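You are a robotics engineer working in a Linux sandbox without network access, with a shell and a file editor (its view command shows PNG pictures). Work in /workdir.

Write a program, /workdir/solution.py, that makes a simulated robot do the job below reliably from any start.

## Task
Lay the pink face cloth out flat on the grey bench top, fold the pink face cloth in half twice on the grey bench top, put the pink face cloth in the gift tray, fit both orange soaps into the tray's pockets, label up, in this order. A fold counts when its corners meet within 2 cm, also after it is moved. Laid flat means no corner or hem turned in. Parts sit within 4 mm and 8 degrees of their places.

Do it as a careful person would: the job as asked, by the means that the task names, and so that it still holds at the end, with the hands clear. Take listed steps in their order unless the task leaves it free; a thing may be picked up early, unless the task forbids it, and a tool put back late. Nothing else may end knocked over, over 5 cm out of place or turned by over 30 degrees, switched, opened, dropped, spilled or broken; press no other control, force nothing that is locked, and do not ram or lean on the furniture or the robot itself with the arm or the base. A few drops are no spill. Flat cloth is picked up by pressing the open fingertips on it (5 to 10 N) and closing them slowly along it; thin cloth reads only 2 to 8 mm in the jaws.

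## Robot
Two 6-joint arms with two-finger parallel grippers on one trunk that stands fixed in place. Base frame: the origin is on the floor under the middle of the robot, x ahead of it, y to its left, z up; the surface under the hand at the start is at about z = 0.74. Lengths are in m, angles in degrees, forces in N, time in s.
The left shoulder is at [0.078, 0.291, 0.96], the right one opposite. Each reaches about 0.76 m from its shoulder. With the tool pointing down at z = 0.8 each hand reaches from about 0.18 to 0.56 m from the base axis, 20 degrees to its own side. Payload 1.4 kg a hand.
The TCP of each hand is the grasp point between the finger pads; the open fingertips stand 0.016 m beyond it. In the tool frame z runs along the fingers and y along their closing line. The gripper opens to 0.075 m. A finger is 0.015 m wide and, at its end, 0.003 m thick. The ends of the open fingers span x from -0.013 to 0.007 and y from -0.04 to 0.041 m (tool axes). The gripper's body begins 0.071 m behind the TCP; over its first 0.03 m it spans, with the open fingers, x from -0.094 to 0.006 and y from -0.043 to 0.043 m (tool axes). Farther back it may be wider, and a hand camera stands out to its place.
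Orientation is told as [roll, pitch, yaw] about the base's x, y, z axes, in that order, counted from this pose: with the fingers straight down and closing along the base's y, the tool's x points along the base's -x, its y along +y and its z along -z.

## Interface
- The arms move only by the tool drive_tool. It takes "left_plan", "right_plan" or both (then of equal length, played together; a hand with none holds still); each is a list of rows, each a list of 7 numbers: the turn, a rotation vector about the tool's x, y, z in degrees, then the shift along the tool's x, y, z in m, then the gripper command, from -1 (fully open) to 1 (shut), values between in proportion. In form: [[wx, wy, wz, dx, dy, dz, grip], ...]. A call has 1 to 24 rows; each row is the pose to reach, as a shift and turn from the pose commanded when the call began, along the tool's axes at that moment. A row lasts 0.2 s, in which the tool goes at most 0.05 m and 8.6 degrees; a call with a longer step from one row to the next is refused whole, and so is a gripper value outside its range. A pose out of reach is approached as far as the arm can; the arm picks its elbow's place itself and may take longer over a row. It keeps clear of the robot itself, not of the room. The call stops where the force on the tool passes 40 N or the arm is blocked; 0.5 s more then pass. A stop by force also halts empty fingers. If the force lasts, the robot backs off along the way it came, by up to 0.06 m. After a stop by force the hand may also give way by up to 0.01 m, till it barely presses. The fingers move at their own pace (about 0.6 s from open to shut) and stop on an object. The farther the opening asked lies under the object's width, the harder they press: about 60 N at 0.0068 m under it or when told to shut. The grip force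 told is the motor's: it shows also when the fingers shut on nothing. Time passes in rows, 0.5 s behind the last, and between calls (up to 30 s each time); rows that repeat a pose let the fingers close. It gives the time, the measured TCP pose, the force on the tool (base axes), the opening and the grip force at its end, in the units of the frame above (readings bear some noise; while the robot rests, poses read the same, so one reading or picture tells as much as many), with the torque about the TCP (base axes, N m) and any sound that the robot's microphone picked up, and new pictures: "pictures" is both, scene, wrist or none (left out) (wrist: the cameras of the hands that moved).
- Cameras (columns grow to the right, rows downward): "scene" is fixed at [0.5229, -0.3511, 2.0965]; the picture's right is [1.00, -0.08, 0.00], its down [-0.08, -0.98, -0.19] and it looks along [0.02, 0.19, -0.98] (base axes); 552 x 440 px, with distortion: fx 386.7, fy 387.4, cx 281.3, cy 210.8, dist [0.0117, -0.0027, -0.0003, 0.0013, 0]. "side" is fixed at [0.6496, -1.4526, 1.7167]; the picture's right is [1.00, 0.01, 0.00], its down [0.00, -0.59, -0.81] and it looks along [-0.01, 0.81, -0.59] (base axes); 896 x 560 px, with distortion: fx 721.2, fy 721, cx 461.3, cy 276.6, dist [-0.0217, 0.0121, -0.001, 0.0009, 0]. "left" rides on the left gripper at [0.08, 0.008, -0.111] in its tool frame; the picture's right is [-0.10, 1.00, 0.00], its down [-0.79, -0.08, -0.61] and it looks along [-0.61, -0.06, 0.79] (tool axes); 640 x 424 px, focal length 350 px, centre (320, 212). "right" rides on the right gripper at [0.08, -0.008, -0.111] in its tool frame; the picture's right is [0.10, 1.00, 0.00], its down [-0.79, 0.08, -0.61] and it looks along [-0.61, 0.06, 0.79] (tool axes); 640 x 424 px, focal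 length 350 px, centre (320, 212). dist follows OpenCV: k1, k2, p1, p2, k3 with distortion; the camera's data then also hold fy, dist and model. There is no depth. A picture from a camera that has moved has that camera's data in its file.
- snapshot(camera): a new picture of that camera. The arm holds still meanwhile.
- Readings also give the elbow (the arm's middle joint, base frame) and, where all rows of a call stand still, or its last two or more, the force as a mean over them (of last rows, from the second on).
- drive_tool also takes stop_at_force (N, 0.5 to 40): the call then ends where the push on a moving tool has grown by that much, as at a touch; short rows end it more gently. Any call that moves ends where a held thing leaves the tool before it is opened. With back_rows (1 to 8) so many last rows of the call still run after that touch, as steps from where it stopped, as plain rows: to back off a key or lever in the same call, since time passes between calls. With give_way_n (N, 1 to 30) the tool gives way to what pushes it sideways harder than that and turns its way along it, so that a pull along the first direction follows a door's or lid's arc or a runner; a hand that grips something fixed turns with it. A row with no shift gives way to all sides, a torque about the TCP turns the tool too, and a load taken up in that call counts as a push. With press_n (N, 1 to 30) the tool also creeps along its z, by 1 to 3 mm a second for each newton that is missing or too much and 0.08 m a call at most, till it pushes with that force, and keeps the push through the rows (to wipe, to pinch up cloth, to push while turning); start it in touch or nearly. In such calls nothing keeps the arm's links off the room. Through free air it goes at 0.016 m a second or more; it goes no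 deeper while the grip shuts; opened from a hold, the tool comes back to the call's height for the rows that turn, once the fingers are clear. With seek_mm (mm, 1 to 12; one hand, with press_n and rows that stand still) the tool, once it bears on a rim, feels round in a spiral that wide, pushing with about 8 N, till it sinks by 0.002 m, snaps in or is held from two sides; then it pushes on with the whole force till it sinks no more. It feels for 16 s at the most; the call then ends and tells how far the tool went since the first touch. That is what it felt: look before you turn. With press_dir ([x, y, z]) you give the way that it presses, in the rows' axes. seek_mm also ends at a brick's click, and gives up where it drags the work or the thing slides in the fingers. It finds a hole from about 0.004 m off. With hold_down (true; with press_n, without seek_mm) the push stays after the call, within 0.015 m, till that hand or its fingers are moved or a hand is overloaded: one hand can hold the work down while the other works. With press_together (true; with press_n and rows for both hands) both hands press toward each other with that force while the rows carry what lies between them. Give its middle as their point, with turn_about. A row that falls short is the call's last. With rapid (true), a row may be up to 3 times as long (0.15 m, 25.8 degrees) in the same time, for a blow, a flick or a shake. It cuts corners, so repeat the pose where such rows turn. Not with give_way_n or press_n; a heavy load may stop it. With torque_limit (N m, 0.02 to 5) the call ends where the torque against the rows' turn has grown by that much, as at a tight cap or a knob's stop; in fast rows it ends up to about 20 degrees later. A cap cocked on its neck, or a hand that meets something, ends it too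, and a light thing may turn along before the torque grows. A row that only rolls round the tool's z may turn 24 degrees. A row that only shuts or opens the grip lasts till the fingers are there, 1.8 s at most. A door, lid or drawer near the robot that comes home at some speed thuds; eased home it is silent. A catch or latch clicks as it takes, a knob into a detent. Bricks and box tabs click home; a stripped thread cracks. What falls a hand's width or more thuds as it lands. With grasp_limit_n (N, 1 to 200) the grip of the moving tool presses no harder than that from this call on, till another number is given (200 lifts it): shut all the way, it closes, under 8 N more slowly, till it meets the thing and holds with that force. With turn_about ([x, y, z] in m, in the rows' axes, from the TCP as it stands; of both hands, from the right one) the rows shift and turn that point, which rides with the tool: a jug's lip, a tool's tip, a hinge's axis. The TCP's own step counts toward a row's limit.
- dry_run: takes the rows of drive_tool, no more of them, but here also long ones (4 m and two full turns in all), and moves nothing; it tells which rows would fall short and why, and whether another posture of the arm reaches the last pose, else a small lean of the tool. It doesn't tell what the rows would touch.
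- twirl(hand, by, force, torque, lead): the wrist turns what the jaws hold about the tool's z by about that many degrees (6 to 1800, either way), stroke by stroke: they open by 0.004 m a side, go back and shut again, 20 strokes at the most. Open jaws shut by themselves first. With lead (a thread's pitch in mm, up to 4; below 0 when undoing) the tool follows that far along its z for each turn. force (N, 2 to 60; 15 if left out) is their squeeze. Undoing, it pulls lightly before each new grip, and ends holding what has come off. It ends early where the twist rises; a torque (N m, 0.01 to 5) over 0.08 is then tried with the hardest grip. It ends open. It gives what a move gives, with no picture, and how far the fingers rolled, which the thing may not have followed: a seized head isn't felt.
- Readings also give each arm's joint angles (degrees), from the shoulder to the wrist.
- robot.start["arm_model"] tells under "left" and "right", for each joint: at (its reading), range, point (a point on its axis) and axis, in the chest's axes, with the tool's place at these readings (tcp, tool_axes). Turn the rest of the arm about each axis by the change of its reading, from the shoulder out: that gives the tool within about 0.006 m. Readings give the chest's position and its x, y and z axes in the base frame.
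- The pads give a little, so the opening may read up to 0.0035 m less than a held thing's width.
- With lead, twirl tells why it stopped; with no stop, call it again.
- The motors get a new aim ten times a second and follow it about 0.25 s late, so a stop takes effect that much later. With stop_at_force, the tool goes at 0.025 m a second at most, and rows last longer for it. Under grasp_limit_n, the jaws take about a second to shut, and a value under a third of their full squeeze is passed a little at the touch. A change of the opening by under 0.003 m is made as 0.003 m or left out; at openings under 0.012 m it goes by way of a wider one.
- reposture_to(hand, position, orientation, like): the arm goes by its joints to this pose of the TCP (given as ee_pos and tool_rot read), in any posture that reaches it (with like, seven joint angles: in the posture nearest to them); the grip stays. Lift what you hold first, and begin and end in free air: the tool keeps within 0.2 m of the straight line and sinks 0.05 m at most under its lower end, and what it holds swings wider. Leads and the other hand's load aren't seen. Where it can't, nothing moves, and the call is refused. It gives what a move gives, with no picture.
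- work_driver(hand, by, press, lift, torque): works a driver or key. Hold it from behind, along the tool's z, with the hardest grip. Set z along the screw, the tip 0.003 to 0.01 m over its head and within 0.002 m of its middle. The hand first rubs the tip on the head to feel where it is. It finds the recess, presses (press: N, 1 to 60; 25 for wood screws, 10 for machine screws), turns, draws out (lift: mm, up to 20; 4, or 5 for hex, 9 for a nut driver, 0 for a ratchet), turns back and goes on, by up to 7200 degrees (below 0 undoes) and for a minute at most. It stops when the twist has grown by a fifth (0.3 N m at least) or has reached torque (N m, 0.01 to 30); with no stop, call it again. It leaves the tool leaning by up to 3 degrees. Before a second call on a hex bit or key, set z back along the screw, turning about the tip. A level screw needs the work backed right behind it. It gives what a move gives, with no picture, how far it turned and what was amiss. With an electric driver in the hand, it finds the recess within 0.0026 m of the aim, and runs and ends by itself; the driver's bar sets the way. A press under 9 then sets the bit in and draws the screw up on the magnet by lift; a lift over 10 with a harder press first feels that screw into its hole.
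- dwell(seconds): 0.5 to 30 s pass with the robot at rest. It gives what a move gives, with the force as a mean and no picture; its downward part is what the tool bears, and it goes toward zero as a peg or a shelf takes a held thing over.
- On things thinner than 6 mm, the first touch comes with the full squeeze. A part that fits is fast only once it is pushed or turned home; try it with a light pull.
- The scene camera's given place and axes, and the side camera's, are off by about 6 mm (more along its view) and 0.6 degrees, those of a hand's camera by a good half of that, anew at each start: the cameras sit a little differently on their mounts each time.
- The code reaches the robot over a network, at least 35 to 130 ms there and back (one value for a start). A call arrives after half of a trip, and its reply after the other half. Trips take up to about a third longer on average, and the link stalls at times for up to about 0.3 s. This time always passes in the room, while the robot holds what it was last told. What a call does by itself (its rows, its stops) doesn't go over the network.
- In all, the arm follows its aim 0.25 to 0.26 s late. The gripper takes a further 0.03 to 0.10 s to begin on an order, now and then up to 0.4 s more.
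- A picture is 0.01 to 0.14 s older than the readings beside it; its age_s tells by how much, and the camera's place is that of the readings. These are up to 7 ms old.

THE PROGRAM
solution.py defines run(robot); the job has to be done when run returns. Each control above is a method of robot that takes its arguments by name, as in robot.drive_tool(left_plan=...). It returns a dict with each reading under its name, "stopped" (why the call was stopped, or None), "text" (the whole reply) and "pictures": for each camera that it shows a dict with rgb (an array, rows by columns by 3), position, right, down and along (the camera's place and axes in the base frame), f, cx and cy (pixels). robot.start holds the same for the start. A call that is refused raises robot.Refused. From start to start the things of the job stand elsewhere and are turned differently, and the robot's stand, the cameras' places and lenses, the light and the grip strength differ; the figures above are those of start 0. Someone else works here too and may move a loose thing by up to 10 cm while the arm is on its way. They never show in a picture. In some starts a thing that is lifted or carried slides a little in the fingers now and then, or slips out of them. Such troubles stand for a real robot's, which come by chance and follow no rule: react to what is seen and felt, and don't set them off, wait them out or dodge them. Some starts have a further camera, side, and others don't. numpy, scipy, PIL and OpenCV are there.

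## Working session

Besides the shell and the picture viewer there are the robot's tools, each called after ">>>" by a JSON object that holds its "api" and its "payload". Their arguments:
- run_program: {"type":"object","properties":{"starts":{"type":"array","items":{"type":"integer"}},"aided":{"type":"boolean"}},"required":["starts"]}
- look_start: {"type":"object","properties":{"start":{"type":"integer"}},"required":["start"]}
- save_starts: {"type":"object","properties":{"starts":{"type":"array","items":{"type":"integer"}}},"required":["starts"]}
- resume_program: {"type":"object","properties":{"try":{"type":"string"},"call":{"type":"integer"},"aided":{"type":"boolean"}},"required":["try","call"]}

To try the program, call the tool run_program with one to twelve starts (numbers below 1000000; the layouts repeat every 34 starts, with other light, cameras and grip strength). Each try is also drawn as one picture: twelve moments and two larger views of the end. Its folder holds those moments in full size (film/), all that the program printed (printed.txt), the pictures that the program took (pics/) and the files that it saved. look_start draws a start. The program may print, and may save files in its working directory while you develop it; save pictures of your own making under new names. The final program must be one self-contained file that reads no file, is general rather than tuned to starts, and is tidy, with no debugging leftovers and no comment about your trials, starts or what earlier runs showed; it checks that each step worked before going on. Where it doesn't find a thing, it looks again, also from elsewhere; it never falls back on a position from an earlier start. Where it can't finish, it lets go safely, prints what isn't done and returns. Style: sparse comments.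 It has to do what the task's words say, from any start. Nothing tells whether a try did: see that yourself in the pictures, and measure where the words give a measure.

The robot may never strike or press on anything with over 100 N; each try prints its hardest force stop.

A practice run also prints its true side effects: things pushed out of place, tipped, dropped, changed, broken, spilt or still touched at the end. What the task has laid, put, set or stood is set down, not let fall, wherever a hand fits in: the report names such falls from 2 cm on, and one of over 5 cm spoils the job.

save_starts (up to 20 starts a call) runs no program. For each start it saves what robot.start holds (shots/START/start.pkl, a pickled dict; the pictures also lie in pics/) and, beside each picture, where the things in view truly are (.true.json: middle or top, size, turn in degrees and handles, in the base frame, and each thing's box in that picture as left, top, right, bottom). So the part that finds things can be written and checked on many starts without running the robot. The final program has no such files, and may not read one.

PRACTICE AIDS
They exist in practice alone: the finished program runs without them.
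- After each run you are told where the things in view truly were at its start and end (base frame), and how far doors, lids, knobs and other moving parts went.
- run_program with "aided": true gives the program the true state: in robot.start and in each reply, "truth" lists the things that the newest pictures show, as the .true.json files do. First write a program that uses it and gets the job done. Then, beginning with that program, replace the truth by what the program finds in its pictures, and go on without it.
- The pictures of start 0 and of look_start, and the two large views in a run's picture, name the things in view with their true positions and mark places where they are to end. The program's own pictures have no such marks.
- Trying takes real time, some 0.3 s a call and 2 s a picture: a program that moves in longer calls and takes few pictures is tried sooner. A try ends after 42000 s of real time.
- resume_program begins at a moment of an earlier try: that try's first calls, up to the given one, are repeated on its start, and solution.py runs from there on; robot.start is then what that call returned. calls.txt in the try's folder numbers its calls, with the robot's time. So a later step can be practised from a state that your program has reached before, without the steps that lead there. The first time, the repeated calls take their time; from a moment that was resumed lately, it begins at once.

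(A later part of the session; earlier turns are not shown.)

View /workdir/runs/046_start122/film.png

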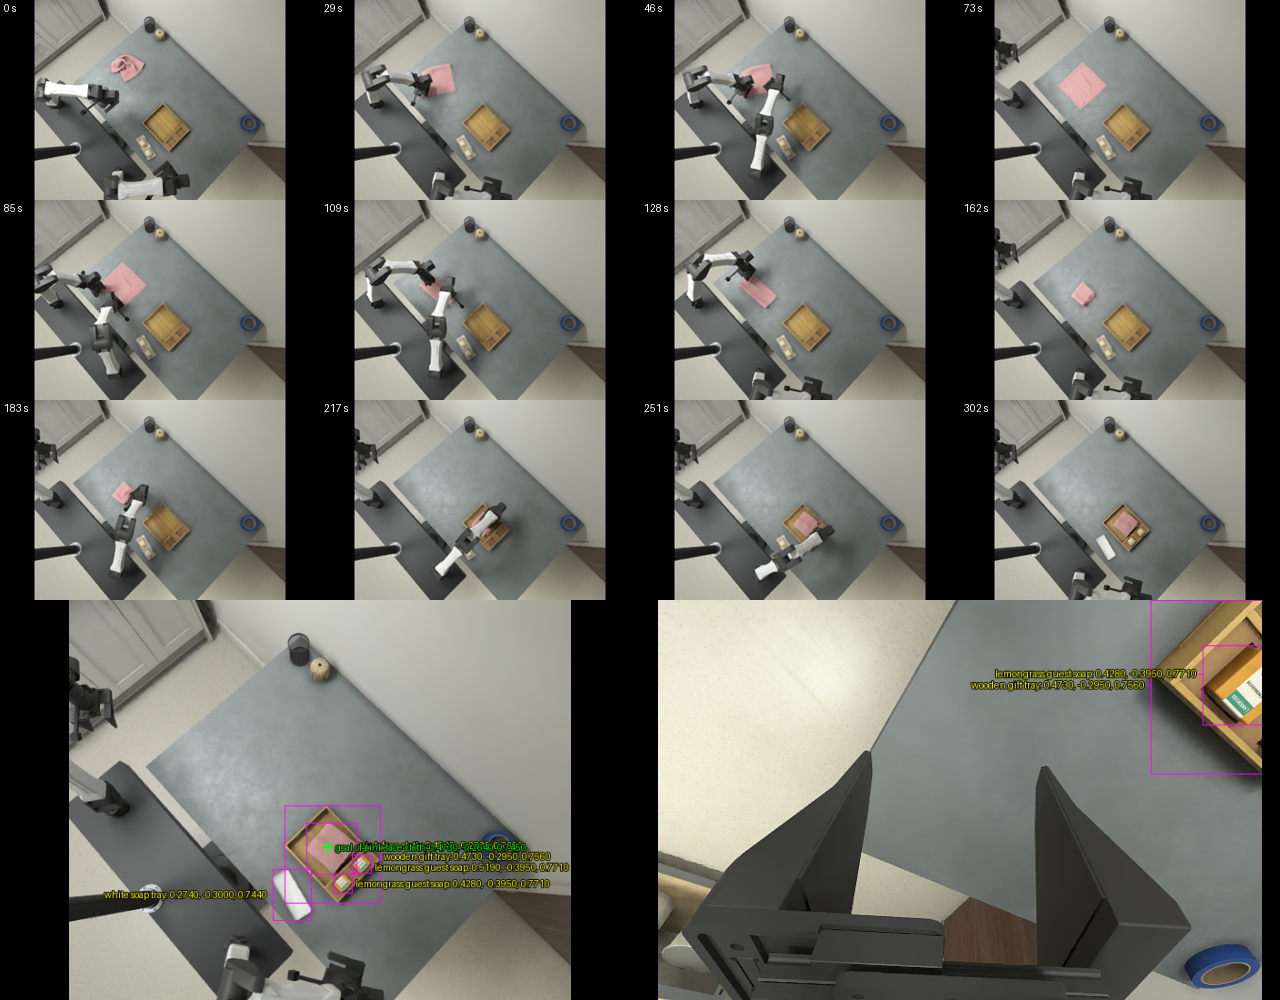

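```bash
cd /workdir && ls && wc -l src/*.py && cat mk.sh strip.py && cat src/e_cloth.py
```

```text
__pycache__
al.py
an.py
an2.py
an3.py
an4.py
an5.py
an6.py
an7.py
an8.py
an9.py
bt.py
cd.py
cr.py
cs.py
e1.py
e2.py
e3.py
e4.py
e5.py
e6.py
ex.py
f1.py
f1v.py
f2.py
f3.py
fake.py
fm.py
geo.py
h2.py
jv.py
keys.py
kin.py
ld.py
lib0.py
lib1.py
log.txt
lv.py
lv2.py
mc.py
mk.sh
mm.py
mont.py
ov.py
pics
pk.py
pv.py
r1.py
r10.py
r11.py
r12.py
r13.py
r14.py
r15.py
r16.py
r17.py
r2.py
r3.py
r4.py
r5.py
r6.py
r7.py
r8.py
r9.py
runs
seg.sh
shots
shots.json
sm.sh
sm2.sh
solution.py
src
start0
strip.py
sv.py
t1.py
t10.py
t11.py
t12.py
t2.py
t3.py
t4.py
t5.py
t6.py
t7.py
t8.py
t9.py
t_scene.py
t_tips.py
tl.py
tr.sh
v
vv.py
vw.py
vw2.py
wv.py
   204 src/a_base.py
   268 src/b_vision.py
   256 src/c_rig.py
   197 src/d_things.py
   695 src/e_cloth.py
   200 src/f_soap.py
    17 src/g_run.py
    21 src/x10.py
     6 src/x11.py
    38 src/x12.py
    30 src/x13.py
    16 src/x14.py
    34 src/x15.py
    30 src/x16.py
     7 src/x17.py
    14 src/x18.py
    35 src/x19.py
    50 src/x20.py
    33 src/x21.py
    39 src/x22.py
    55 src/x23.py
    22 src/x24.py
    54 src/x25.py
    67 src/x26.py
    56 src/x27.py
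    20 src/x28.py
    20 src/x29.py
   105 src/x30.py
     7 src/x31.py
    10 src/x32.py
    21 src/x9.py
   102 src/z_dev.py
  2729 total
#!/bin/sh
cd /workdir; cat src/a_base.py src/b_vision.py src/c_rig.py $(ls src/d_*.py 2>/dev/null) src/e_cloth.py $(ls src/f_*.py 2>/dev/null) src/z_dev.py keys.py "$@" > solution.py
import re
s=''.join(open(f'src/{n}.py').read() for n in ('a_base','b_vision','c_rig','d_things','e_cloth','f_soap','g_run'))
s='\n'.join(l for l in s.split('\n') if '#DEV' not in l)
s=re.sub(r'\n+(# -{20})',r'\n\n\n\1',s); s=re.sub(r'\n{4,}','\n\n\n',s).rstrip()+'\n'
assert not re.search(r'\b(VAR|DBG|log\(|dev_|NOW|TRUTH)',s.replace('np.log(','')),re.findall(r'.*\b(?:VAR|DBG|log\(|dev_|NOW|TRUTH).*',s)
open('solution.py','w').write(s); compile(s,'solution.py','exec'); print(len(s.split('\n')),'lines')

# ---------------------------------------------------------------- the cloth

# The height of the cloth's silhouette by its layers; 3 stands for a heap, 5 for the packet in the tray.
EDGE = {1: 0.003, 2: 0.013, 3: 0.009, 4: 0.02, 5: 0.022}
BED_LEVEL = TRAY[2] + BED[2]


class Spot:
    """A pinch at `at`, steered by the outline's point `mark`.

    At an edge, one finger pins the cloth there while the other sweeps the edge `inward` against it;
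    the hand leans as it closes, so that the sweeping finger stays `step` below the pinning one.
    """

    def __init__(self, at, mark, R, inward=None, step=0.0, trim=0.0):
        self.at, self.mark, self.R, self.inward, self.step, self.trim = at, mark, R, inward, step, trim

    def pads(self, pose, width):
        """The ends of the pinning and of the sweeping finger."""
        p, R = pose
        half = width / 2 * R[:, 1] * np.sign(R[:2, 1] @ self.inward)
        return tips(p, R) + half, tips(p, R) - half

    def stop(self, width, height, rock=0.0):
        """The fingertips' middle at an opening, with the lower one at a height, and the orientation."""
        if self.inward is None:
            return self.at, height, width, self.R
        lean = self.trim + math.asin(min((self.step + rock) / max(width, 0.016), 0.64))
        R = turn_of(-lean * np.r_[left_of(self.inward), 0]) @ self.R
        back = width / 2 * R[:2, 1] * np.sign(R[:2, 1] @ self.inward)
        return self.at - back, height + width / 2 * abs(R[2, 1]), width, R


def pair_of_grasps(places, options, room):
    """The cheapest orientations for both hands that keep them apart: (cost, orientations), or None."""
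    left, right = (options[h][:50] for h in HANDS)
    for cost, *turns in sorted(((a[0] + b[0], a[1], b[1]) for a in left for b in right), key=lambda p: p[0]):
        if gap_between(*[(over(places[h], 0, R), R) for h, R in zip(HANDS, turns)]) > room:
            return cost, dict(zip(HANDS, turns))
    return None


def swing_of(point, centre, to):
    """How far the cloth turns, like a trailer, when it is dragged by a point, and how much it may buckle."""
    angle = wrap(bearing(centre - point) - bearing(point - to))
    left = math.atan(math.tan(math.radians(angle / 2)) * math.exp(-norm(to - point) / 0.25))
    return 2 * math.degrees(left) - angle, max(abs(angle) - 65, 0)


def landing(tray, turn, off):
    """Where a pinch, `off` the packet's middle, ends on the tray's bed, and the way to the packet's spine."""
    trail = heading(bearing(tray[1][:, 0]) + turn)
    return points_of(tray, BED)[:2] + (off[0] + 0.002) * trail + (off[1] + 0.017) * left_of(trail), trail


class Cloth:
    def __init__(self, rig):
        self.rig = rig
        self.shift = {h: np.zeros(2) for h in HANDS}
        self.floor = dict.fromkeys(HANDS, 0.0)
        self.sighted = set()
        self.tried, self.doubled = [], []
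        self.tray = None
        self.near = np.array([0.31, 0.15])
        self.ahead = np.array([1.0, 0.0])
        self.spine = left_of(self.ahead)

    def place(self, x, y):
        """A point of the work area, counted from the middle of its near side."""
        return self.near + x * self.ahead + y * left_of(self.ahead)

    def look(self):
        """The cloth's outline, with the hands out of the way; also keeps the work area clear of the tray."""
        self.tray = self.rig.search(find_tray, 'the tray')
        outline = self.rig.search(find_cloth, 'the cloth')
        self.near[1] = np.clip(points_of(self.tray, CUBE * TRAY)[:, 1].max() + 0.2, 0.15, 0.26)
        dev_outline(outline)  #DEV
        return outline

    def sight(self, hand, points, mark, radius=0.035, search=0.04, z=0.003):
        """Update where this hand finds what an outline shows; returns the change, or None."""
        change = match_outline(self.rig.hand_view(hand), points + self.shift[hand], mark + self.shift[hand],
                               radius, search if hand in self.sighted else 0.06, z)
        log('  sight', hand, None if change is None else (change * 1000).round(), (self.shift[hand] * 1000).round(), DBG.pop('match', ''))  #DEV
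        if change is not None:
            self.shift[hand] = self.shift[hand] + change
            self.sighted.add(hand)
            for other in set(HANDS) - self.sighted:
                self.shift[other] = 0.7 * self.shift[hand]
        return change

    def paths(self, ways, turns=None):
        """Poses that take the fingertips through stops (xy, height, opening, orientation), the wrists leaning apart."""
        paths = {h: [] for h in ways}
        for stops in zip(*ways.values()):
            axis = np.r_[left_of(unit(stops[0][0] - stops[-1][0])), 0]
            for tilt in np.radians(np.arange(0, 25, 2)):
                poses = [leaning(h, stop[0] + self.shift[h], stop[1],
                                 turn_of(SIGN[h] * tilt * axis) @ (stop[3] if len(stop) > 3 else turns[h]))
                         for h, stop in zip(ways, stops)]
                if len(poses) < 2 or gap_between(*poses) > 0.028:
                    break
            for hand, pose, stop in zip(ways, poses, stops):
                paths[hand].append((*pose, stop[2] if len(stop) > 2 else None))
        return paths

    def hover(self, shape, spots, width, layers, radius=0.035):
        """Bring the open fingers over the spots as the hands' own cameras see them."""
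        rig, height = self.rig, 0.014 + 0.005 * layers

        def above(z):
            return self.paths({h: [s.stop(width, z)] for h, s in spots.items()})

        high = {h: path[0][:2] for h, path in above(height + 0.055).items()}
        if not rig.travel(high, width, then=above(height + 0.022), hold=1, pictures='wrist'):
            return False
        for look in range(3):
            changes = [self.sight(h, shape, s.mark, radius, z=EDGE[layers]) for h, s in spots.items()]
            if any(c is None for c in changes):
                self.shift, self.sighted = {h: np.zeros(2) for h in HANDS}, set()
                return False
            if look and max(map(norm, changes)) < 0.008:
                break
            if not rig.move(above(height), step=0.012, hold=1, check=True):
                return False
            rig.settle(list(spots), 0.003, 2)
            rig.stay(list(spots), pictures='wrist')
        return True

    def gauge(self, hand, shape, spot, layers):
        """Note the point of the cloth on which the inner finger has come down; returns how far it is off."""
        p, R = self.rig.pose(hand)
        pad = spot.pads((p, R), self.rig.width(hand))[0]
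        level = pad[2] + min(0.007 * R[2, 0], -0.013 * R[2, 0]) - BENCH
        self.floor[hand] = level - 0.0015 * layers
        change = self.sight(hand, shape, spot.mark, 0.022, 0.02, level + EDGE[layers] - EDGE[1])
        if change is not None and layers > 1:
            # The finger's dent bends the edges ahead, so only the nearest one is trusted.
            self.shift[hand] = self.shift[hand] - change + (change @ spot.inward) * spot.inward
        off, spot.at = pad[:2] - self.shift[hand] - spot.at, pad[:2] - self.shift[hand]
        log(f'  gauge {hand[0]} in={off @ spot.inward * 1000:.1f} side={off @ left_of(spot.inward) * 1000:.1f} level={level * 1000:.1f}')  #DEV
        return off

    def pinch(self, shape, spots, width, layers=1, exact=False, push=6.0, level=0.0):
        """Pinch the cloth at the spots; False if it is not there or not caught."""
        rig = self.rig
        if not self.hover(shape, spots, width, layers):
            return False

        def close(hands, widths, lift=0.0, rock=0.0, **options):
            paths = self.paths({h: [s.stop(w, level + lift + 0.001, rock) for w in widths] for h, s in spots.items()})
            return rig.move({h: paths[h] for h in hands}, **options)

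        def touch(rock, finger, **options):
            """Bear down on one finger alone; returns the heights at which it is read."""
            close(spots, [width], 0.003 if finger else 0.003 * layers, rock, step=0.008)
            close(spots, [width], 0.0, rock, push=4.0, hold=2, **options)
            dev_show(rig, list(spots), 'touch')  #DEV
            return {h: s.pads(rig.pose(h), width)[finger][2] for h, s in spots.items()}

        if exact:
            bench, clear = touch(0.007, 1), 0.004 + 0.005 * layers
            for tries in range(3):
                shifts, wanted = dict(self.shift), {h: s.at for h, s in spots.items()}
                close(spots, [width], clear, -0.005, step=0.012)
                cloth = touch(-0.005, 0, pictures='wrist')
                offs = {h: self.gauge(h, shape, s, layers) for h, s in spots.items()}
                if tries == 2 or all(abs(offs[h] @ s.inward) < 0.005 and norm(offs[h]) < 0.01 for h, s in spots.items()):
                    break
                log('NOTE again')  #DEV
                close(spots, [width], clear, -0.005, step=0.012)
                for hand, spot in spots.items():
                    spot.at, self.shift[hand] = wanted[hand], shifts[hand] - 0.8 * offs[hand]
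            bias = 0.001 if layers < 4 else -0.003
            for hand, spot in spots.items():
                spot.trim = np.clip(cloth[hand] - bench[hand] - spot.step - bias, -0.005, 0.005) / width
                log(f'  LEVEL {hand[0]} layers={layers} bench={(bench[hand] - BENCH) * 1000:.1f} step={(cloth[hand] - bench[hand]) * 1000:.1f} trim={math.degrees(spot.trim):.1f}')  #DEV
        elif not close(spots, [width], step=0.008):
            return False
        # Small changes of the opening get lost, so the last one is large.
        widths = [*np.linspace(width, 0.013, math.ceil((width - 0.013) / 0.0045) + 1), 0.0012 * exact]
        if not close(spots, widths, push=push, hold=3):
            close(spots, [0], push=push, hold=2)
        dev_show(rig, list(spots), 'pinch')  #DEV
        slack = [h for h in spots if rig.squeeze(h) < 5]
        if slack:
            close(slack, [0.008, 0], push=push, hold=3)
            dev_show(rig, slack, 'regrip')  #DEV
        return all(rig.width(h) > 0.001 for h in spots)

    def carry(self, ways, turns=None, step=0.02, **options):
        """Take the fingertips through their stops; False if the cloth is lost on the way."""
        done = self.rig.move(self.paths(ways, turns), step=step, check=True, **options)
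        dev_show(self.rig, list(ways), 'carry')  #DEV
        return done and all(self.rig.width(h) > 0.0008 for h in ways)

    def let_go(self):
        """Bring whatever is held down to the bench, open and lift off."""
        rig, width = self.rig, 0.045
        paths = {}
        for hand in HANDS:
            p, R = rig.arms[hand].goal
            if tips(p, R)[2] > BENCH + 0.045 and 0.0008 < rig.width(hand) < 0.025:
                paths[hand] = [(*leaning(hand, tips(p, R)[:2], 0.04, R), None)]
        if paths:
            rig.move(paths)
        poses = {h: rig.arms[h].goal for h in HANDS if rig.arms[h].width < 0.025}
        if poses:
            rig.move({h: [(p + f * width / 2 * abs(R[2, 1]) * UP, R, f * width) for f in (0.3, 0.65, 1)]
                      for h, (p, R) in poses.items()}, hold=1)
        rig.rise(HANDS, 0.1)

    def attempt(self, step, *details):
        """Make a step, let go whatever comes of it, and look again."""
        if NOW[0] > VAR['cap']: raise TimeoutError  #DEV
        try:
            step(*details)
        except (Failed, self.rig.robot.Refused) as why:
            print(f'A step was cut short: {why}')
            log('NOTE cut short', why)  #DEV
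        self.let_go()
        return self.look()

    # Spreading

    def staleness(self, xy):
        return sum(norm(xy - old) < 0.03 for old in self.tried[-10:] + 4 * self.doubled)

    def hems(self, outline):
        """Pairs of corners that may be the ends of one hem: (doubt, corner, next corner), the likeliest first."""
        corners = [c for c in outline.corners if sum(norm(c.xy - old) < 0.045 for old in self.doubled) < 2]
        found = []
        for i, a in enumerate(corners):
            for b in (corners[(i + k) % len(corners)] for k in (1, 2, 3)[:len(corners) - 1]):
                length = norm(b.xy - a.xy)
                doubt = (abs(length - CLOTH) + outline.bulge(a, b)
                         + 0.002 * (max(a.angle - 100, 0) + max(b.angle - 100, 0)))
                if doubt < 0.065 and length < CLOTH + 0.02:
                    found.append((1000 * doubt + 5 * (self.staleness(a.xy) + self.staleness(b.xy)), a, b))
        return sorted(found, key=lambda f: f[0])

    def lay_stop(self, hand, x, z):
        return self.place(0.025 + x, SIGN[hand] * (CLOTH / 2 - 0.018)), z

    def hem_holds(self, a, b):
        """Ways for both hands to take a hem by its ends: (cost, spots, orientations at the end)."""
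        inward = left_of(unit(b.xy - a.xy))
        for pair, by_edge in itertools.product(((a, b), (b, a)), (True, False)):
            ends, side = dict(zip(HANDS, pair)), unit(pair[0].xy - pair[1].xy)
            square = wrap(bearing(left_of(self.ahead)) - bearing(side))
< truncated lines 390-576 >
... unroll(self, pins, level, width, rock=0.0, sweep=0.0):
        """Undo a pinch: one finger pins the layers down while the other lets their edge out.

        The pinning finger leaves by a `sweep` over the edge, which lays it down if it still stands.
        """
        def stop(spot, w, z, out):
            xy, *rest = spot.stop(w, z, rock * w)
            return xy - out * sweep * spot.inward, *rest

        def stops(*steps):
            return {h: [stop(s, w, self.floor[h] + level + z, out) for w, z, out in steps] for h, s in pins.items()}

        widths = np.linspace(0.014, width, math.ceil((width - 0.014) / 0.009) + 1)
        self.carry(stops(*[(w, 0, 0) for w in widths]), hold=1)
        self.carry(stops((width, 0.009, 0), (width, 0.018, 0.1), (width, 0.025, 0.8), (width, 0.047, 1)))

    def crease_lag(self, hands, way, layers, span):
        """By how much the fold's lower part is still longer than `span`, as the hands see it; or None."""
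        spans = []
        for hand in hands:
            out = left_of(way) * SIGN[hand]
            heights = self.floor[hand] + np.array([0.001 + 0.004 * layers, 0.011 * layers])
            spans.append(span_of(self.rig.hand_view(hand), tips(*self.rig.pose(hand))[:2], way, out, heights))
        log('  SPAN', [s and round(1000 * s, 1) for s in spans], span)  #DEV
        return None if None in spans or abs(np.mean(spans) - span) > 0.025 else np.mean(spans) - span

    def lay_on(self, shape, marks, ends, turns, way, layers, stages):
        """Bring held edges down on `ends` by sight, steeply so that nothing slides, and let them unroll.

        Each stage is (stops, search, limit, span, gain). The cameras look along the hem and judge that
        distance poorly, so it counts only up to the limit. The crease is steered to `span` from the far edge.
        """
        rig, start, side, ends = self.rig, dict(self.shift), left_of(way), dict(ends)

        def approach(*stops, **options):
            return self.carry({h: [(xy - x * way, self.floor[h] + z) for x, z in stops] for h, xy in ends.items()},
                              turns, 0.015, hold=1, **options)

        for stops, search, limit, span, gain in stages:
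            if not approach(*stops):
                break
            if search < 0.03:
                rig.settle(list(ends), 0.002, 2)
            rig.stay(list(ends), pictures='wrist')
            before = dict(self.shift)
            for hand in ends:
                self.sight(hand, shape, marks[hand], 0.022, search, self.floor[hand] + EDGE[layers] + 0.001)
                aside = (self.shift[hand] - start[hand]) @ side
                self.shift[hand] = self.shift[hand] + (0.95 * np.clip(aside, -limit, limit) - aside) * side
            lag = self.crease_lag(ends, way, layers, span) if gain else None
            if lag is not None:
                moved = np.mean([self.shift[h] - before[h] for h in ends], 0) @ way
                ends = {h: xy + (gain * lag - moved) * way for h, xy in ends.items()}
            dev_track('lay', self, *VAR['uv'])  #DEV
        else:
            level = 0.003 + 0.005 * layers
            pins = {h: Spot(xy - 0.003 * way, None, tool(yaw_of(turns[h]), pitch_of(turns[h])), -way)
                    for h, xy in ends.items()}
            if approach((0.005, 0.018 + 0.008 * layers), (0, 0.004 + 0.008 * layers)):
                self.carry({h: [(*s.stop(0.006, self.floor[h] + level)[:2], None, s.R)] for h, s in pins.items()},
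                           None, 0.008, hold=1)
                self.unroll(pins, level, 0.04 + 0.006 * layers, -0.3, 0.03 * (layers == 1))
        self.shift = start

    def first_fold(self, outline):
        """Lift the near hem till the rest has slid closer, then lay it on the far hem."""
        log('FOLD1')  #DEV
        quad, u, v = self.frame_of(outline)
        dev_order(quad); VAR['uv'] = u, v  #DEV
        spots = self.near_corners(outline)
        if not self.pinch(quad, spots, 0.048, exact=True):
            return
        slid, ends = quad - 0.115 * u, {}
        marks, turns = dict(zip(HANDS, slid[:1:-1])), {h: s.R for h, s in spots.items()}
        for hand, spot in spots.items():
            grip = spot.at - spot.mark
            short = grip @ u + 0.011 + 0.008 * SIGN[hand]
            # The upper layer is set off to the right, as the inner layers creep out in the second fold.
            ends[hand] = marks[hand] - short * u + (grip @ v - 0.015) * v
            log('BITE', hand, round(1000 * grip @ u), round(1000 * grip @ v), self.rig.width(hand))  #DEV
        if self.carry({h: [(s.at + 0.003 * u, 0.03), (s.at - 0.04 * u, 0.145)] for h, s in spots.items()}, turns):
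            self.lay_on(slid, marks, ends, turns, u, 1, [([(0.101, 0.085), (0.091, 0.06)], 0.06, 0.006, None, 0),
                                                         ([(0.062, 0.075), (0.04, 0.068)], 0.04, 0.02, 0.1375, 1.3),
                                                         ([(0.04, 0.068)], 0.03, 0.025, 0.1364, 1.2),
                                                         ([(0.022, 0.055), (0.012, 0.04)], 0.02, 0.025, 0.129, 0.3)])

    def second_fold(self, outline, least):
        """Lay the strip's left end on its right one, if the jaws hold a thickness of at `least` that."""
        log('FOLD2')  #DEV
        rig, hand, bite, inset = self.rig, 'left', 0.039, 0.05
        quad, u, v = self.frame_of(outline)
        VAR['uv'] = u, v  #DEV
        left, right = unit(quad[0] - quad[3]), unit(quad[1] - quad[2])
        edge, end = quad[3] + inset * left, quad[2] + inset * right
        turns = self.steady(hand, (edge, bearing(u), 0), (end + bite * v, bearing(u), 0), least=0)
        if not turns:
            return self.slide(quad, self.place(0.09, 0))
        spot = Spot(edge - bite * v, quad[3] + 0.5 * inset * left, turns[0], -v, 0.006)
        if not self.pinch(quad, {hand: spot}, bite + 0.014, 2, True, push=8.0):
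            return
        grip = spot.at - edge
        end = end + grip + (0.004 - 2 * grip @ v) * v + 0.001 * u
        rise = [(spot.at + f * (end - spot.at), z) for f, z in ((0.3, 0.085), (0.45, 0.095))]
        if (self.carry({hand: [(spot.at - 0.004 * v, 0.025, None, spot.stop(0, 0)[3])]}) and rig.width(hand) > least
                and self.carry({hand: rise}, {hand: turns[0]}) and rig.width(hand) > least):
            self.lay_on(quad, {hand: quad[2]}, {hand: end}, {hand: turns[1]}, -v, 2,
                        [([(0.062, 0.096)], 0.06, 0.012, None, 0),
                         ([(0.042, 0.088), (0.022, 0.07)], 0.04, 0.018, 0.139, 0.9),
                         ([(0.011, 0.053)], 0.02, 0.018, 0.135, 1.0)])
        else:
            log('NOTE thin', rig.width(hand))  #DEV
            # The lower layer is slipping out: draw the end back taut and let it settle.
            self.carry({hand: [(spot.at + 0.008 * v, 0.04, None, turns[0])]})
            self.carry({hand: [(spot.at + 0.02 * v, 0.04, 0.04), (spot.at + 0.035 * v, 0.05, 0.06)]},
                       {hand: turns[0]}, 0.008)

    # Stowing

    def slide(self, quad, to, spin=0.0, level=0.0):
        """Press the open fingers on the folded cloth and shift it as a whole, turning it by `spin`."""
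        log('SLIDE', quad.mean(0), to, spin)  #DEV
        at = quad.mean(0)
        for hand in sorted(HANDS, key=lambda h: norm(at - base_of(h)[:2])):
            yaw = bearing(at - base_of(hand)[:2])
            turns = self.steady(hand, (at, yaw, 0), (to, yaw + spin, 0))
            if turns:
                break
        else:
            raise Failed('the folded cloth is out of reach')
        turn, z = {hand: turns[0]}, level + 0.009
        if (self.hover(quad, {hand: Spot(at, at, turns[0])}, 0.056, 4 + (level > 0), 0.07)
                and self.carry({hand: [(at, z + 0.003)]}, turn, 0.01)
                and self.carry({hand: [(at, z)]}, turn, push=5.0, hold=1)):
            if level: return dev_jig(self, hand, at, to, z, turns)  #DEV
            self.carry({hand: [(to, z)]}, {hand: turns[1]}, 0.01, push=5.0, hold=1)

    def tuck(self, outline):
        """Slide the packet's open corner into the tray's, where the walls even out its layers."""
        quad, u, v = self.frame_of(outline, self.spine)
        trail = heading(bearing(u) + wrap(bearing(self.tray[1][:, 0]) - bearing(u), 90))
        spin = wrap(bearing(trail) - bearing(unit(quad[2] - quad[1]) - left_of(unit(quad[0] - quad[1]))))
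        corner = points_of(self.tray, BED)[:2] - (HALF_BED + 0.0) * (trail + left_of(trail))
        self.slide(quad, corner - rz(math.radians(spin))[:2, :2] @ (quad[1] - quad.mean(0)), spin, BED_LEVEL)

    def in_tray(self, points):
        return (points - self.tray[0][:2]) @ self.tray[1][:2, :2]

    def overhang(self, points):
        """How far the points reach beyond the tray's bed."""
        return abs(self.in_tray(points) - BED[:2]).max() - HALF_BED

    def stow_plan(self, at, inward, off):
        """How best to pinch the packet at a place and land it: (orientation, turn in the tray), or None."""
        hand, plans, yaw = 'right', [], bearing(inward) - 90
        poses = (at - 0.025 * inward, yaw, 8), (at, yaw, 40)
        for turn in (0, 90, 180, 270):
            end, trail = landing(self.tray, turn, off)
            azimuth, final = bearing(end - base_of(hand)[:2]), bearing(trail) - 90
            if abs(wrap(final - azimuth)) < 100:
                both = self.steady(hand, *poses, (end, final, 35), (end + 0.06 * trail, final, 40),
                                   (end - 0.025 * trail, final, 10), least=-4)
                turns = both or self.steady(hand, *poses, least=-4)
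                if turns:
                    pitch = pitch_of(turns[0])
                    plans.append((abs(pitch) + 50 * (not both) + 0.1 * abs(wrap(final - yaw)), tool(yaw, pitch), turn))
        log('  plans', [(round(c), round(pitch_of(R)), t) for c, R, t in plans])  #DEV
        return min(plans, key=lambda p: p[0])[1:] if plans else None

    def stow(self, outline, bite, least):
        """Scoop the packet up beside its open corner and draw it down into the tray."""
        log('STOW')  #DEV
        rig, hand = self.rig, 'right'
        quad, u, v = self.frame_of(outline, self.spine)
        at, axes = quad[1] + 0.027 * unit(quad[0] - quad[1]) + bite * u, np.array([u, v])
        plan = self.stow_plan(at, u, axes @ (at - quad.mean(0)))
        if not plan:
            return self.slide(quad, self.place(0.06, -0.07))
        R, turn = plan
        spot = Spot(at, quad[1] + 0.02 * v, R, u, 0.012)

        def goal(tray):
            end, trail = landing(tray, turn, axes @ (spot.at - quad.mean(0)))
            return Spot(end, None, rz(math.radians(bearing(trail) - bearing(u))) @ R, trail, 0.008, spot.trim)

        def down(*stops, **options):
            return self.carry({hand: [(end.at + x * end.inward, self.floor[hand] + BED_LEVEL + z, None,
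                                       end.stop(0, 0, 0.004 * (z > 0.03))[3]) for x, z in stops]}, **options)

        # The tray is sighted by the hand that is to land the packet, while its view is still free.
        end = goal(self.tray)
        above = self.paths({hand: [((end.at + points_of(self.tray, BED)[:2]) / 2, 0.13)]}, {hand: end.R})
        rig.travel({hand: above[hand][0][:2]}, 0.06, hold=1, pictures='wrist')
        shift = np.r_[self.shift[hand], 0]
        seen = sight_tray(rig.hand_view(hand), (self.tray[0] + shift, self.tray[1]), 0.8)
        log('  tray', None if seen is None else (seen[0] - self.tray[0] - shift) * 1000, DBG); DBG.clear()  #DEV
        if not self.pinch(quad, {hand: spot}, bite + 0.018, 4, True, 8.0):
            return
        rig.stay([hand], pictures='wrist'); dev_state('held', u, v)  #DEV
        if rig.width(hand) < least:
            log('NOTE thin', rig.width(hand))  #DEV
            return self.unroll({hand: spot}, 0.013, bite + 0.012)
        end = goal(self.tray if seen is None else (seen[0] - np.r_[self.shift[hand], 0], seen[1]))
        if not (self.carry({hand: [(spot.at + x * u, z) for x, z in ((0.005, 0.045), (0.025, 0.095), (0.03, 0.15))]},
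                           {hand: spot.stop(0, 0)[3]})
                and down((0.06, 0.15), step=0.025, hold=1)):
            return
        now = find_tray(rig.fixed_view(), 0.5)
        log('  tray now', None if now is None else (now[0] - self.tray[0]) * 1000, DBG); DBG.clear()  #DEV
        if now is not None and norm(now[0] - self.tray[0]) > 0.03:
            anew = goal((now[0], now[1]))
            if norm(anew.at - end.at) > 0.025:
                log('NOTE tray moved', anew.at - end.at)  #DEV
                end = anew
                down((0.06, 0.15), step=0.025, hold=1)
        if (down((0.055, 0.105), (0.035, 0.069), (0.013, 0.044), step=0.012)
                and down((0.002, 0.029), (0, 0.022), step=0.01, hold=1)):
            self.spine = end.inward
            rig.stay([hand], pictures='wrist'); dev_state('down', self.spine, left_of(self.spine))  #DEV
            self.unroll({hand: end}, 0.013 + BED_LEVEL, bite + 0.012)
            rig.stay([hand], pictures='wrist')  #DEV

    # The whole

    def fold(self, outline):
        """Fold the flat cloth twice."""
        outline = self.attempt(self.first_fold, outline)
        dev_state('fold1', *VAR['uv'])  #DEV
        for least in (0.0058, 0.0058, 0.0058, 0.003, 0.003):
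            if not outline.is_folded(1, 0.5):
                break
            self.spine = left_of(self.frame_of(outline)[1])
            outline = self.attempt(self.second_fold, outline, least)
            dev_state('fold2', self.spine, left_of(self.spine))  #DEV
        return outline

    def put_in(self, outline):
        """Stow the packet as long as it lies folded on the bench."""
        for bite, least in ((0.046, 0.007), (0.052, 0.007), (0.052, 0.007), (0.052, 0.005), (0.052, 0.005)):
            if not outline.is_folded(0.5, 0.5) or self.touches_tray(outline):
                break
            outline = self.attempt(self.stow, outline, bite, least)
            dev_state('stow', self.spine, left_of(self.spine)); dev_tray(self, outline)  #DEV
        return outline

    def touches_tray(self, outline):
        return (abs(self.in_tray(outline.points)) < TRAY[:2] - 0.004).all(1).any()

    def finish(self):
        """Spread, fold and stow the cloth, beginning anew whenever it comes undone."""
        outline = self.look()
        for rounds in range(8):
            outline = self.spread(outline, rounds and outline.area < 0.56 * CLOTH ** 2)
            outline = self.put_in(self.fold(outline))
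            if outline.is_folded(0.5, 0.5) and self.overhang(outline.points) < 0.012:
                outline = self.attempt(self.tuck, outline)
                dev_state('tuck', self.spine, left_of(self.spine)); dev_tray(self, outline)  #DEV
                return
        raise Failed('the cloth does not lie folded in the tray')
```

```bash
cd /workdir && sed -n 222,440p src/e_cloth.py
```

```text
        self.let_go()
        return self.look()

    # Spreading

    def staleness(self, xy):
        return sum(norm(xy - old) < 0.03 for old in self.tried[-10:] + 4 * self.doubled)

    def hems(self, outline):
        """Pairs of corners that may be the ends of one hem: (doubt, corner, next corner), the likeliest first."""
        corners = [c for c in outline.corners if sum(norm(c.xy - old) < 0.045 for old in self.doubled) < 2]
        found = []
        for i, a in enumerate(corners):
            for b in (corners[(i + k) % len(corners)] for k in (1, 2, 3)[:len(corners) - 1]):
                length = norm(b.xy - a.xy)
                doubt = (abs(length - CLOTH) + outline.bulge(a, b)
                         + 0.002 * (max(a.angle - 100, 0) + max(b.angle - 100, 0)))
                if doubt < 0.065 and length < CLOTH + 0.02:
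                    found.append((1000 * doubt + 5 * (self.staleness(a.xy) + self.staleness(b.xy)), a, b))
        return sorted(found, key=lambda f: f[0])

    def lay_stop(self, hand, x, z):
        return self.place(0.025 + x, SIGN[hand] * (CLOTH / 2 - 0.018)), z

    def hem_holds(self, a, b):
        """Ways for both hands to take a hem by its ends: (cost, spots, orientations at the end)."""
        inward = left_of(unit(b.xy - a.xy))
        for pair, by_edge in itertools.product(((a, b), (b, a)), (True, False)):
            ends, side = dict(zip(HANDS, pair)), unit(pair[0].xy - pair[1].xy)
            square = wrap(bearing(left_of(self.ahead)) - bearing(side))
            if abs(square) > 92:
                continue
            if by_edge:
                places = {h: c.xy - SIGN[h] * 0.018 * side + 0.012 * inward for h, c in ends.items()}
                options = {h: grasps(h, places[h] + self.shift[h], along(inward, 7), 20) for h in HANDS}
            else:
                places = {h: c.xy + 0.02 * c.inward for h, c in ends.items()}
                options = {h: grasps(h, places[h] + self.shift[h], across(c.inward), 40) for h, c in ends.items()}
            for hand in HANDS:
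                xy, z = self.lay_stop(hand, 0, 0)
                finals = [tool(yaw_of(R) + square, 12) for _, R in options[hand]]
                options[hand] = [o for o, R in zip(options[hand], finals)
                                 if abs(wrap(yaw_of(R) - bearing(xy - base_of(hand)[:2]))) < 106]
            found = pair_of_grasps(places, options, 0.025)
            if found:
                cost, turns = found
                spots = {h: Spot(places[h] + 0.016 * inward, c.xy, turns[h], inward) if by_edge
                         else Spot(places[h], c.xy, turns[h]) for h, c in ends.items()}
                cost = (0.2 * cost + 0.1 * abs(square) + 0.5 * max(abs(square) - 68, 0)
                        + (0 if by_edge else 15 + 20 * (pair[0] is b)))
                yield cost, spots, {h: tool(yaw_of(turns[h]) + square, 12) for h in HANDS}

    def hang_and_lay(self, outline, spots, turns):
        """Lift a hem till the cloth hangs free, then draw it down flat toward the robot."""
        log('LAY', 'corner' if spots['left'].inward is None else 'edge', *[s.mark.round(2) for s in spots.values()])  #DEV

        def ways(*stops):
            return {h: [self.lay_stop(h, x, z) for x, z in stops] for h in HANDS}

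        self.tried += [s.mark for s in spots.values()]
        if not (self.pinch(outline.points, spots, 0.044)
                and self.carry({h: [(s.at, 0.04)] for h, s in spots.items()}, {h: s.R for h, s in spots.items()})):
            return
        # A thick hold may be a crease and not a corner: it is used only when met for the second time.
        doubled = [h for h in spots if self.rig.width(h) > 0.0056]
        if doubled and not self.doubled:
            log('NOTE doubled')  #DEV
            self.doubled = [spots[h].mark for h in doubled]
            return
        self.doubled = 2 * [self.place(0, SIGN[h] * CLOTH / 2) for h in doubled]
        if self.carry(ways((0.15, 0.2), (0.26, 0.31), (0.34, 0.295)), turns, 0.03, hold=3):
            self.carry(ways((0.34, 0.275), (0.34, 0.275), (0.25, 0.24), (0.16, 0.165), (0.095, 0.09), (0.06, 0.055),
                            (0.035, 0.032), (0.015, 0.017), (0, 0.008)), turns, 0.12, rapid=True)

    def drags_to_bring(self, outline, a, b):
        """Drags by either end of a hem, costed by how well it then lies for both hands."""
        drags = []
        for corner, other, sign in ((a, b, 1), (b, a, -1)):
            for x in np.arange(0.0, 0.26, 0.03):
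                for y in np.arange(-0.13, 0.2, 0.03):
                    to = self.place(x, y)
                    swing, buckle = swing_of(corner.xy, outline.centre, to)
                    if buckle < 20 and norm(to - corner.xy) > 0.05:
                        end = to + rz(math.radians(swing))[:2, :2] @ (other.xy - corner.xy)
                        cost = (norm(to - self.place(0.04, 0.13 * sign)) ** 2
                                + norm(end - self.place(0.04, -0.13 * sign)) ** 2
                                + 20 * min((end - self.near) @ self.ahead + 0.03, 0) ** 2)
                        drags.append((cost + 0.01 * self.staleness(corner.xy) + 0.001 * buckle, corner, to))
        return drags

    def drags_to_open(self, outline):
        """Long outward drags, by the corners that look most like the cloth's own."""
        drags = []
        for corner in outline.corners:
            for x, y, cost in ((-0.03, 0.12, 0), (-0.03, 0.04, 3), (0, -0.12, 15), (0.24, 0.17, 45), (0.2, -0.1, 55)):
                to = self.place(x, y)
                way = to - corner.xy
                if norm(way) > 0.08:
                    cost += (2 * max(corner.angle - 100, 0) + 15 * self.staleness(corner.xy)
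                             + 20 * unit(way) @ corner.inward + 250 * (corner.xy - outline.centre) @ self.ahead
                             + 200 * max(0.23 - norm(way), 0) + 1.5 * swing_of(corner.xy, outline.centre, to)[1])
                    drags.append((cost, corner, to))
        return drags

    def within_reach(self, drags):
        """For each corner its cheapest drag that a hand can make: (hand, spot, where to)."""
        options, done = {}, set()
        for _, corner, to in sorted(drags, key=lambda d: d[0]):
            at = corner.xy + 0.02 * corner.inward
            if corner not in options:
                options[corner] = [(*o, h) for h in HANDS
                                   for o in grasps(h, at + self.shift[h], across(corner.inward), 60)[:1]]
            usable = [o for o in options[corner] if norm(to - base_of(o[2])[:2]) < 0.62]
            if usable and corner not in done:
                done.add(corner)
                _, R, hand = min(usable, key=lambda o: o[0])
                yield hand, Spot(at, corner.xy, R), to

    def drag(self, outline, hand, spot, to):
        self.tried.append(spot.mark)
        log('PULL', hand, spot.mark, to)  #DEV
        if self.pinch(outline.points, {hand: spot}, 0.044, 3):
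            way, azimuth = to - spot.mark, bearing(to - base_of(hand)[:2])
            yaw = wrap(yaw_of(spot.R) - azimuth) + swing_of(spot.mark, outline.centre, to)[0]
            if self.carry({hand: [(spot.at + 0.15 * way, 0.04)]}, {hand: spot.R}, 0.03):
                self.doubled = []
                self.carry({hand: [(spot.at + 0.9 * way, 0.025), (spot.at + way, 0.007)]},
                           {hand: tool(azimuth + np.clip(yaw, -95, 95))}, 0.03)

    def shake_out(self, outline):
        """Lift the cloth by one point till it hangs free, and draw it down over the work area."""
        holds = []
        for corner, depth in itertools.product(outline.corners, (0.025, 0.045, 0.07)):
            at = corner.xy + depth * corner.inward
            inside, outside = -self.overhang(at), (abs(self.in_tray(at)) - TRAY[:2]).max()
            for hand in HANDS if max(inside, outside) > 0.033 else ():
                holds += [(cost + 600 * depth + 25 * self.staleness(corner.xy), hand, Spot(at, corner.xy, R), inside > 0)
                          for cost, R in grasps(hand, at + self.shift[hand], across(corner.inward), 60)[:1]]
        if not holds:
            raise Failed('no hand can pinch the cloth')
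        _, hand, spot, on_bed = min(holds, key=lambda h: h[0])
        log('SHAKE', hand, spot.at, on_bed)  #DEV
        self.tried.append(spot.mark)
        self.doubled = []
        base, near = base_of(hand)[:2], self.place(0, 0.05 * SIGN[hand] - 0.03)
        far = near + 0.22 * self.ahead
        far = base + min(norm(far - base), 0.62) * unit(far - base)
        turn = {hand: tool(bearing(far - base))}
        if (self.pinch(outline.points, {hand: spot}, 0.044, 3, level=BED_LEVEL * on_bed)
                and self.carry({hand: [(spot.at, 0.1)]}, {hand: spot.R})
                and self.carry({hand: [(spot.at, 0.33), (far, 0.4)]}, turn, 0.035, hold=4)):
            self.carry({hand: [(far, 0.3), ((far + near) / 2, 0.1), (near, 0.025), (near, 0.007)]}, turn, 0.035)

    def moves(self, outline):
        """The moves that may spread the cloth further, the best first."""
        hems = self.hems(outline) if outline.area > 0.56 * CLOTH ** 2 else []
        holds = [(doubt + cost, *hold) for doubt, *hem in hems[:4] for cost, *hold in self.hem_holds(*hem)]
        log('  holds', [round(h[0]) for h in holds], [round(h[0]) for h in hems])  #DEV
        for cost, *hold in sorted(holds, key=lambda h: h[0])[:3]:
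            if cost < hems[0][0] + 55:
                yield self.hang_and_lay, *hold
        for drags in [self.drags_to_bring(outline, *hem[1:]) for hem in hems[:1]] + [self.drags_to_open(outline)]:
            for drag in self.within_reach(drags):
                yield self.drag, *drag
        yield self.shake_out,

    def spread(self, outline, tangled):
        """Work on the cloth till it lies flat where both hands can fold it."""
        stuck, best, idle = 0, 0.0, 6 * tangled
        for _ in range(40):
            if outline.is_flat() and self.near_corners(outline):
                return outline
            if outline.area > best + 0.002:
                best, idle = outline.area, idle * (not best)
            if idle > 5 or self.touches_tray(outline):
                moves, best, idle = [(self.shake_out,)], 0.0, -1
            else:
                moves = list(itertools.islice(self.moves(outline), stuck // 2 + 1))
            move, *details = moves[stuck // 2 % len(moves)]
            before, outline = outline, self.attempt(move, outline, *details)
            stuck, idle = stuck + 1 if outline.is_like(before) else 0, idle + 1
        raise Failed('the cloth does not lie flat')

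    # Folding

    def frame_of(self, outline, ahead=None):
        """The outline's corners, near left, near right, far right, far left, and its axes."""
        quad = outline.quad()
        quad = np.roll(quad, -int(np.argmin((quad + np.roll(quad, -1, 0)) @ (self.ahead if ahead is None else ahead))), 0)
        return quad, unit(quad[2] + quad[3] - quad[0] - quad[1]), unit(quad[0] + quad[3] - quad[1] - quad[2])

    def steady(self, hand, *poses, least=-12):
        """Orientations of one pitch for the fingertips at places (xy, yaw, roll), or None."""
        for pitch in sorted(range(least, 45, 2), key=abs):
            turns = [tool(yaw, pitch, roll) for _, yaw, roll in poses]
            places = [xy + self.shift[hand] for xy, *_ in poses]
            if all(reaches(hand, over(xy + k * unit(xy - base_of(hand)[:2]), z, R), R)
                   for xy, R in zip(places, turns) for k, z in ((-0.006, -0.02), (0.012, 0), (0.012, 0.04))):
                return turns
        return None

    def near_corners(self, outline):
        """The pinches for the first fold, if the flat cloth lies well for it."""
        quad, u, v = self.frame_of(outline)
        if norm((quad[0] + quad[1]) / 2 - self.near) > 0.07 or u @ self.ahead < 0.95:
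            return None
        spots = {}
        for hand, corner in zip(HANDS, quad):
            s = SIGN[hand]
            at, yaw = corner - s * 0.022 * v + 0.036 * u, bearing(-s * v)
            turns = self.steady(hand, (at - 0.019 * u, yaw, s * 5), (corner - s * 0.022 * v + 0.13 * u, yaw, 0), least=14)
            if not turns:
                return None
            spots[hand] = Spot(at, corner, turns[1], u, 0.003)
        return spots

    def unroll(self, pins, level, width, rock=0.0, sweep=0.0):
        """Undo a pinch: one finger pins the layers down while the other lets their edge out.
```

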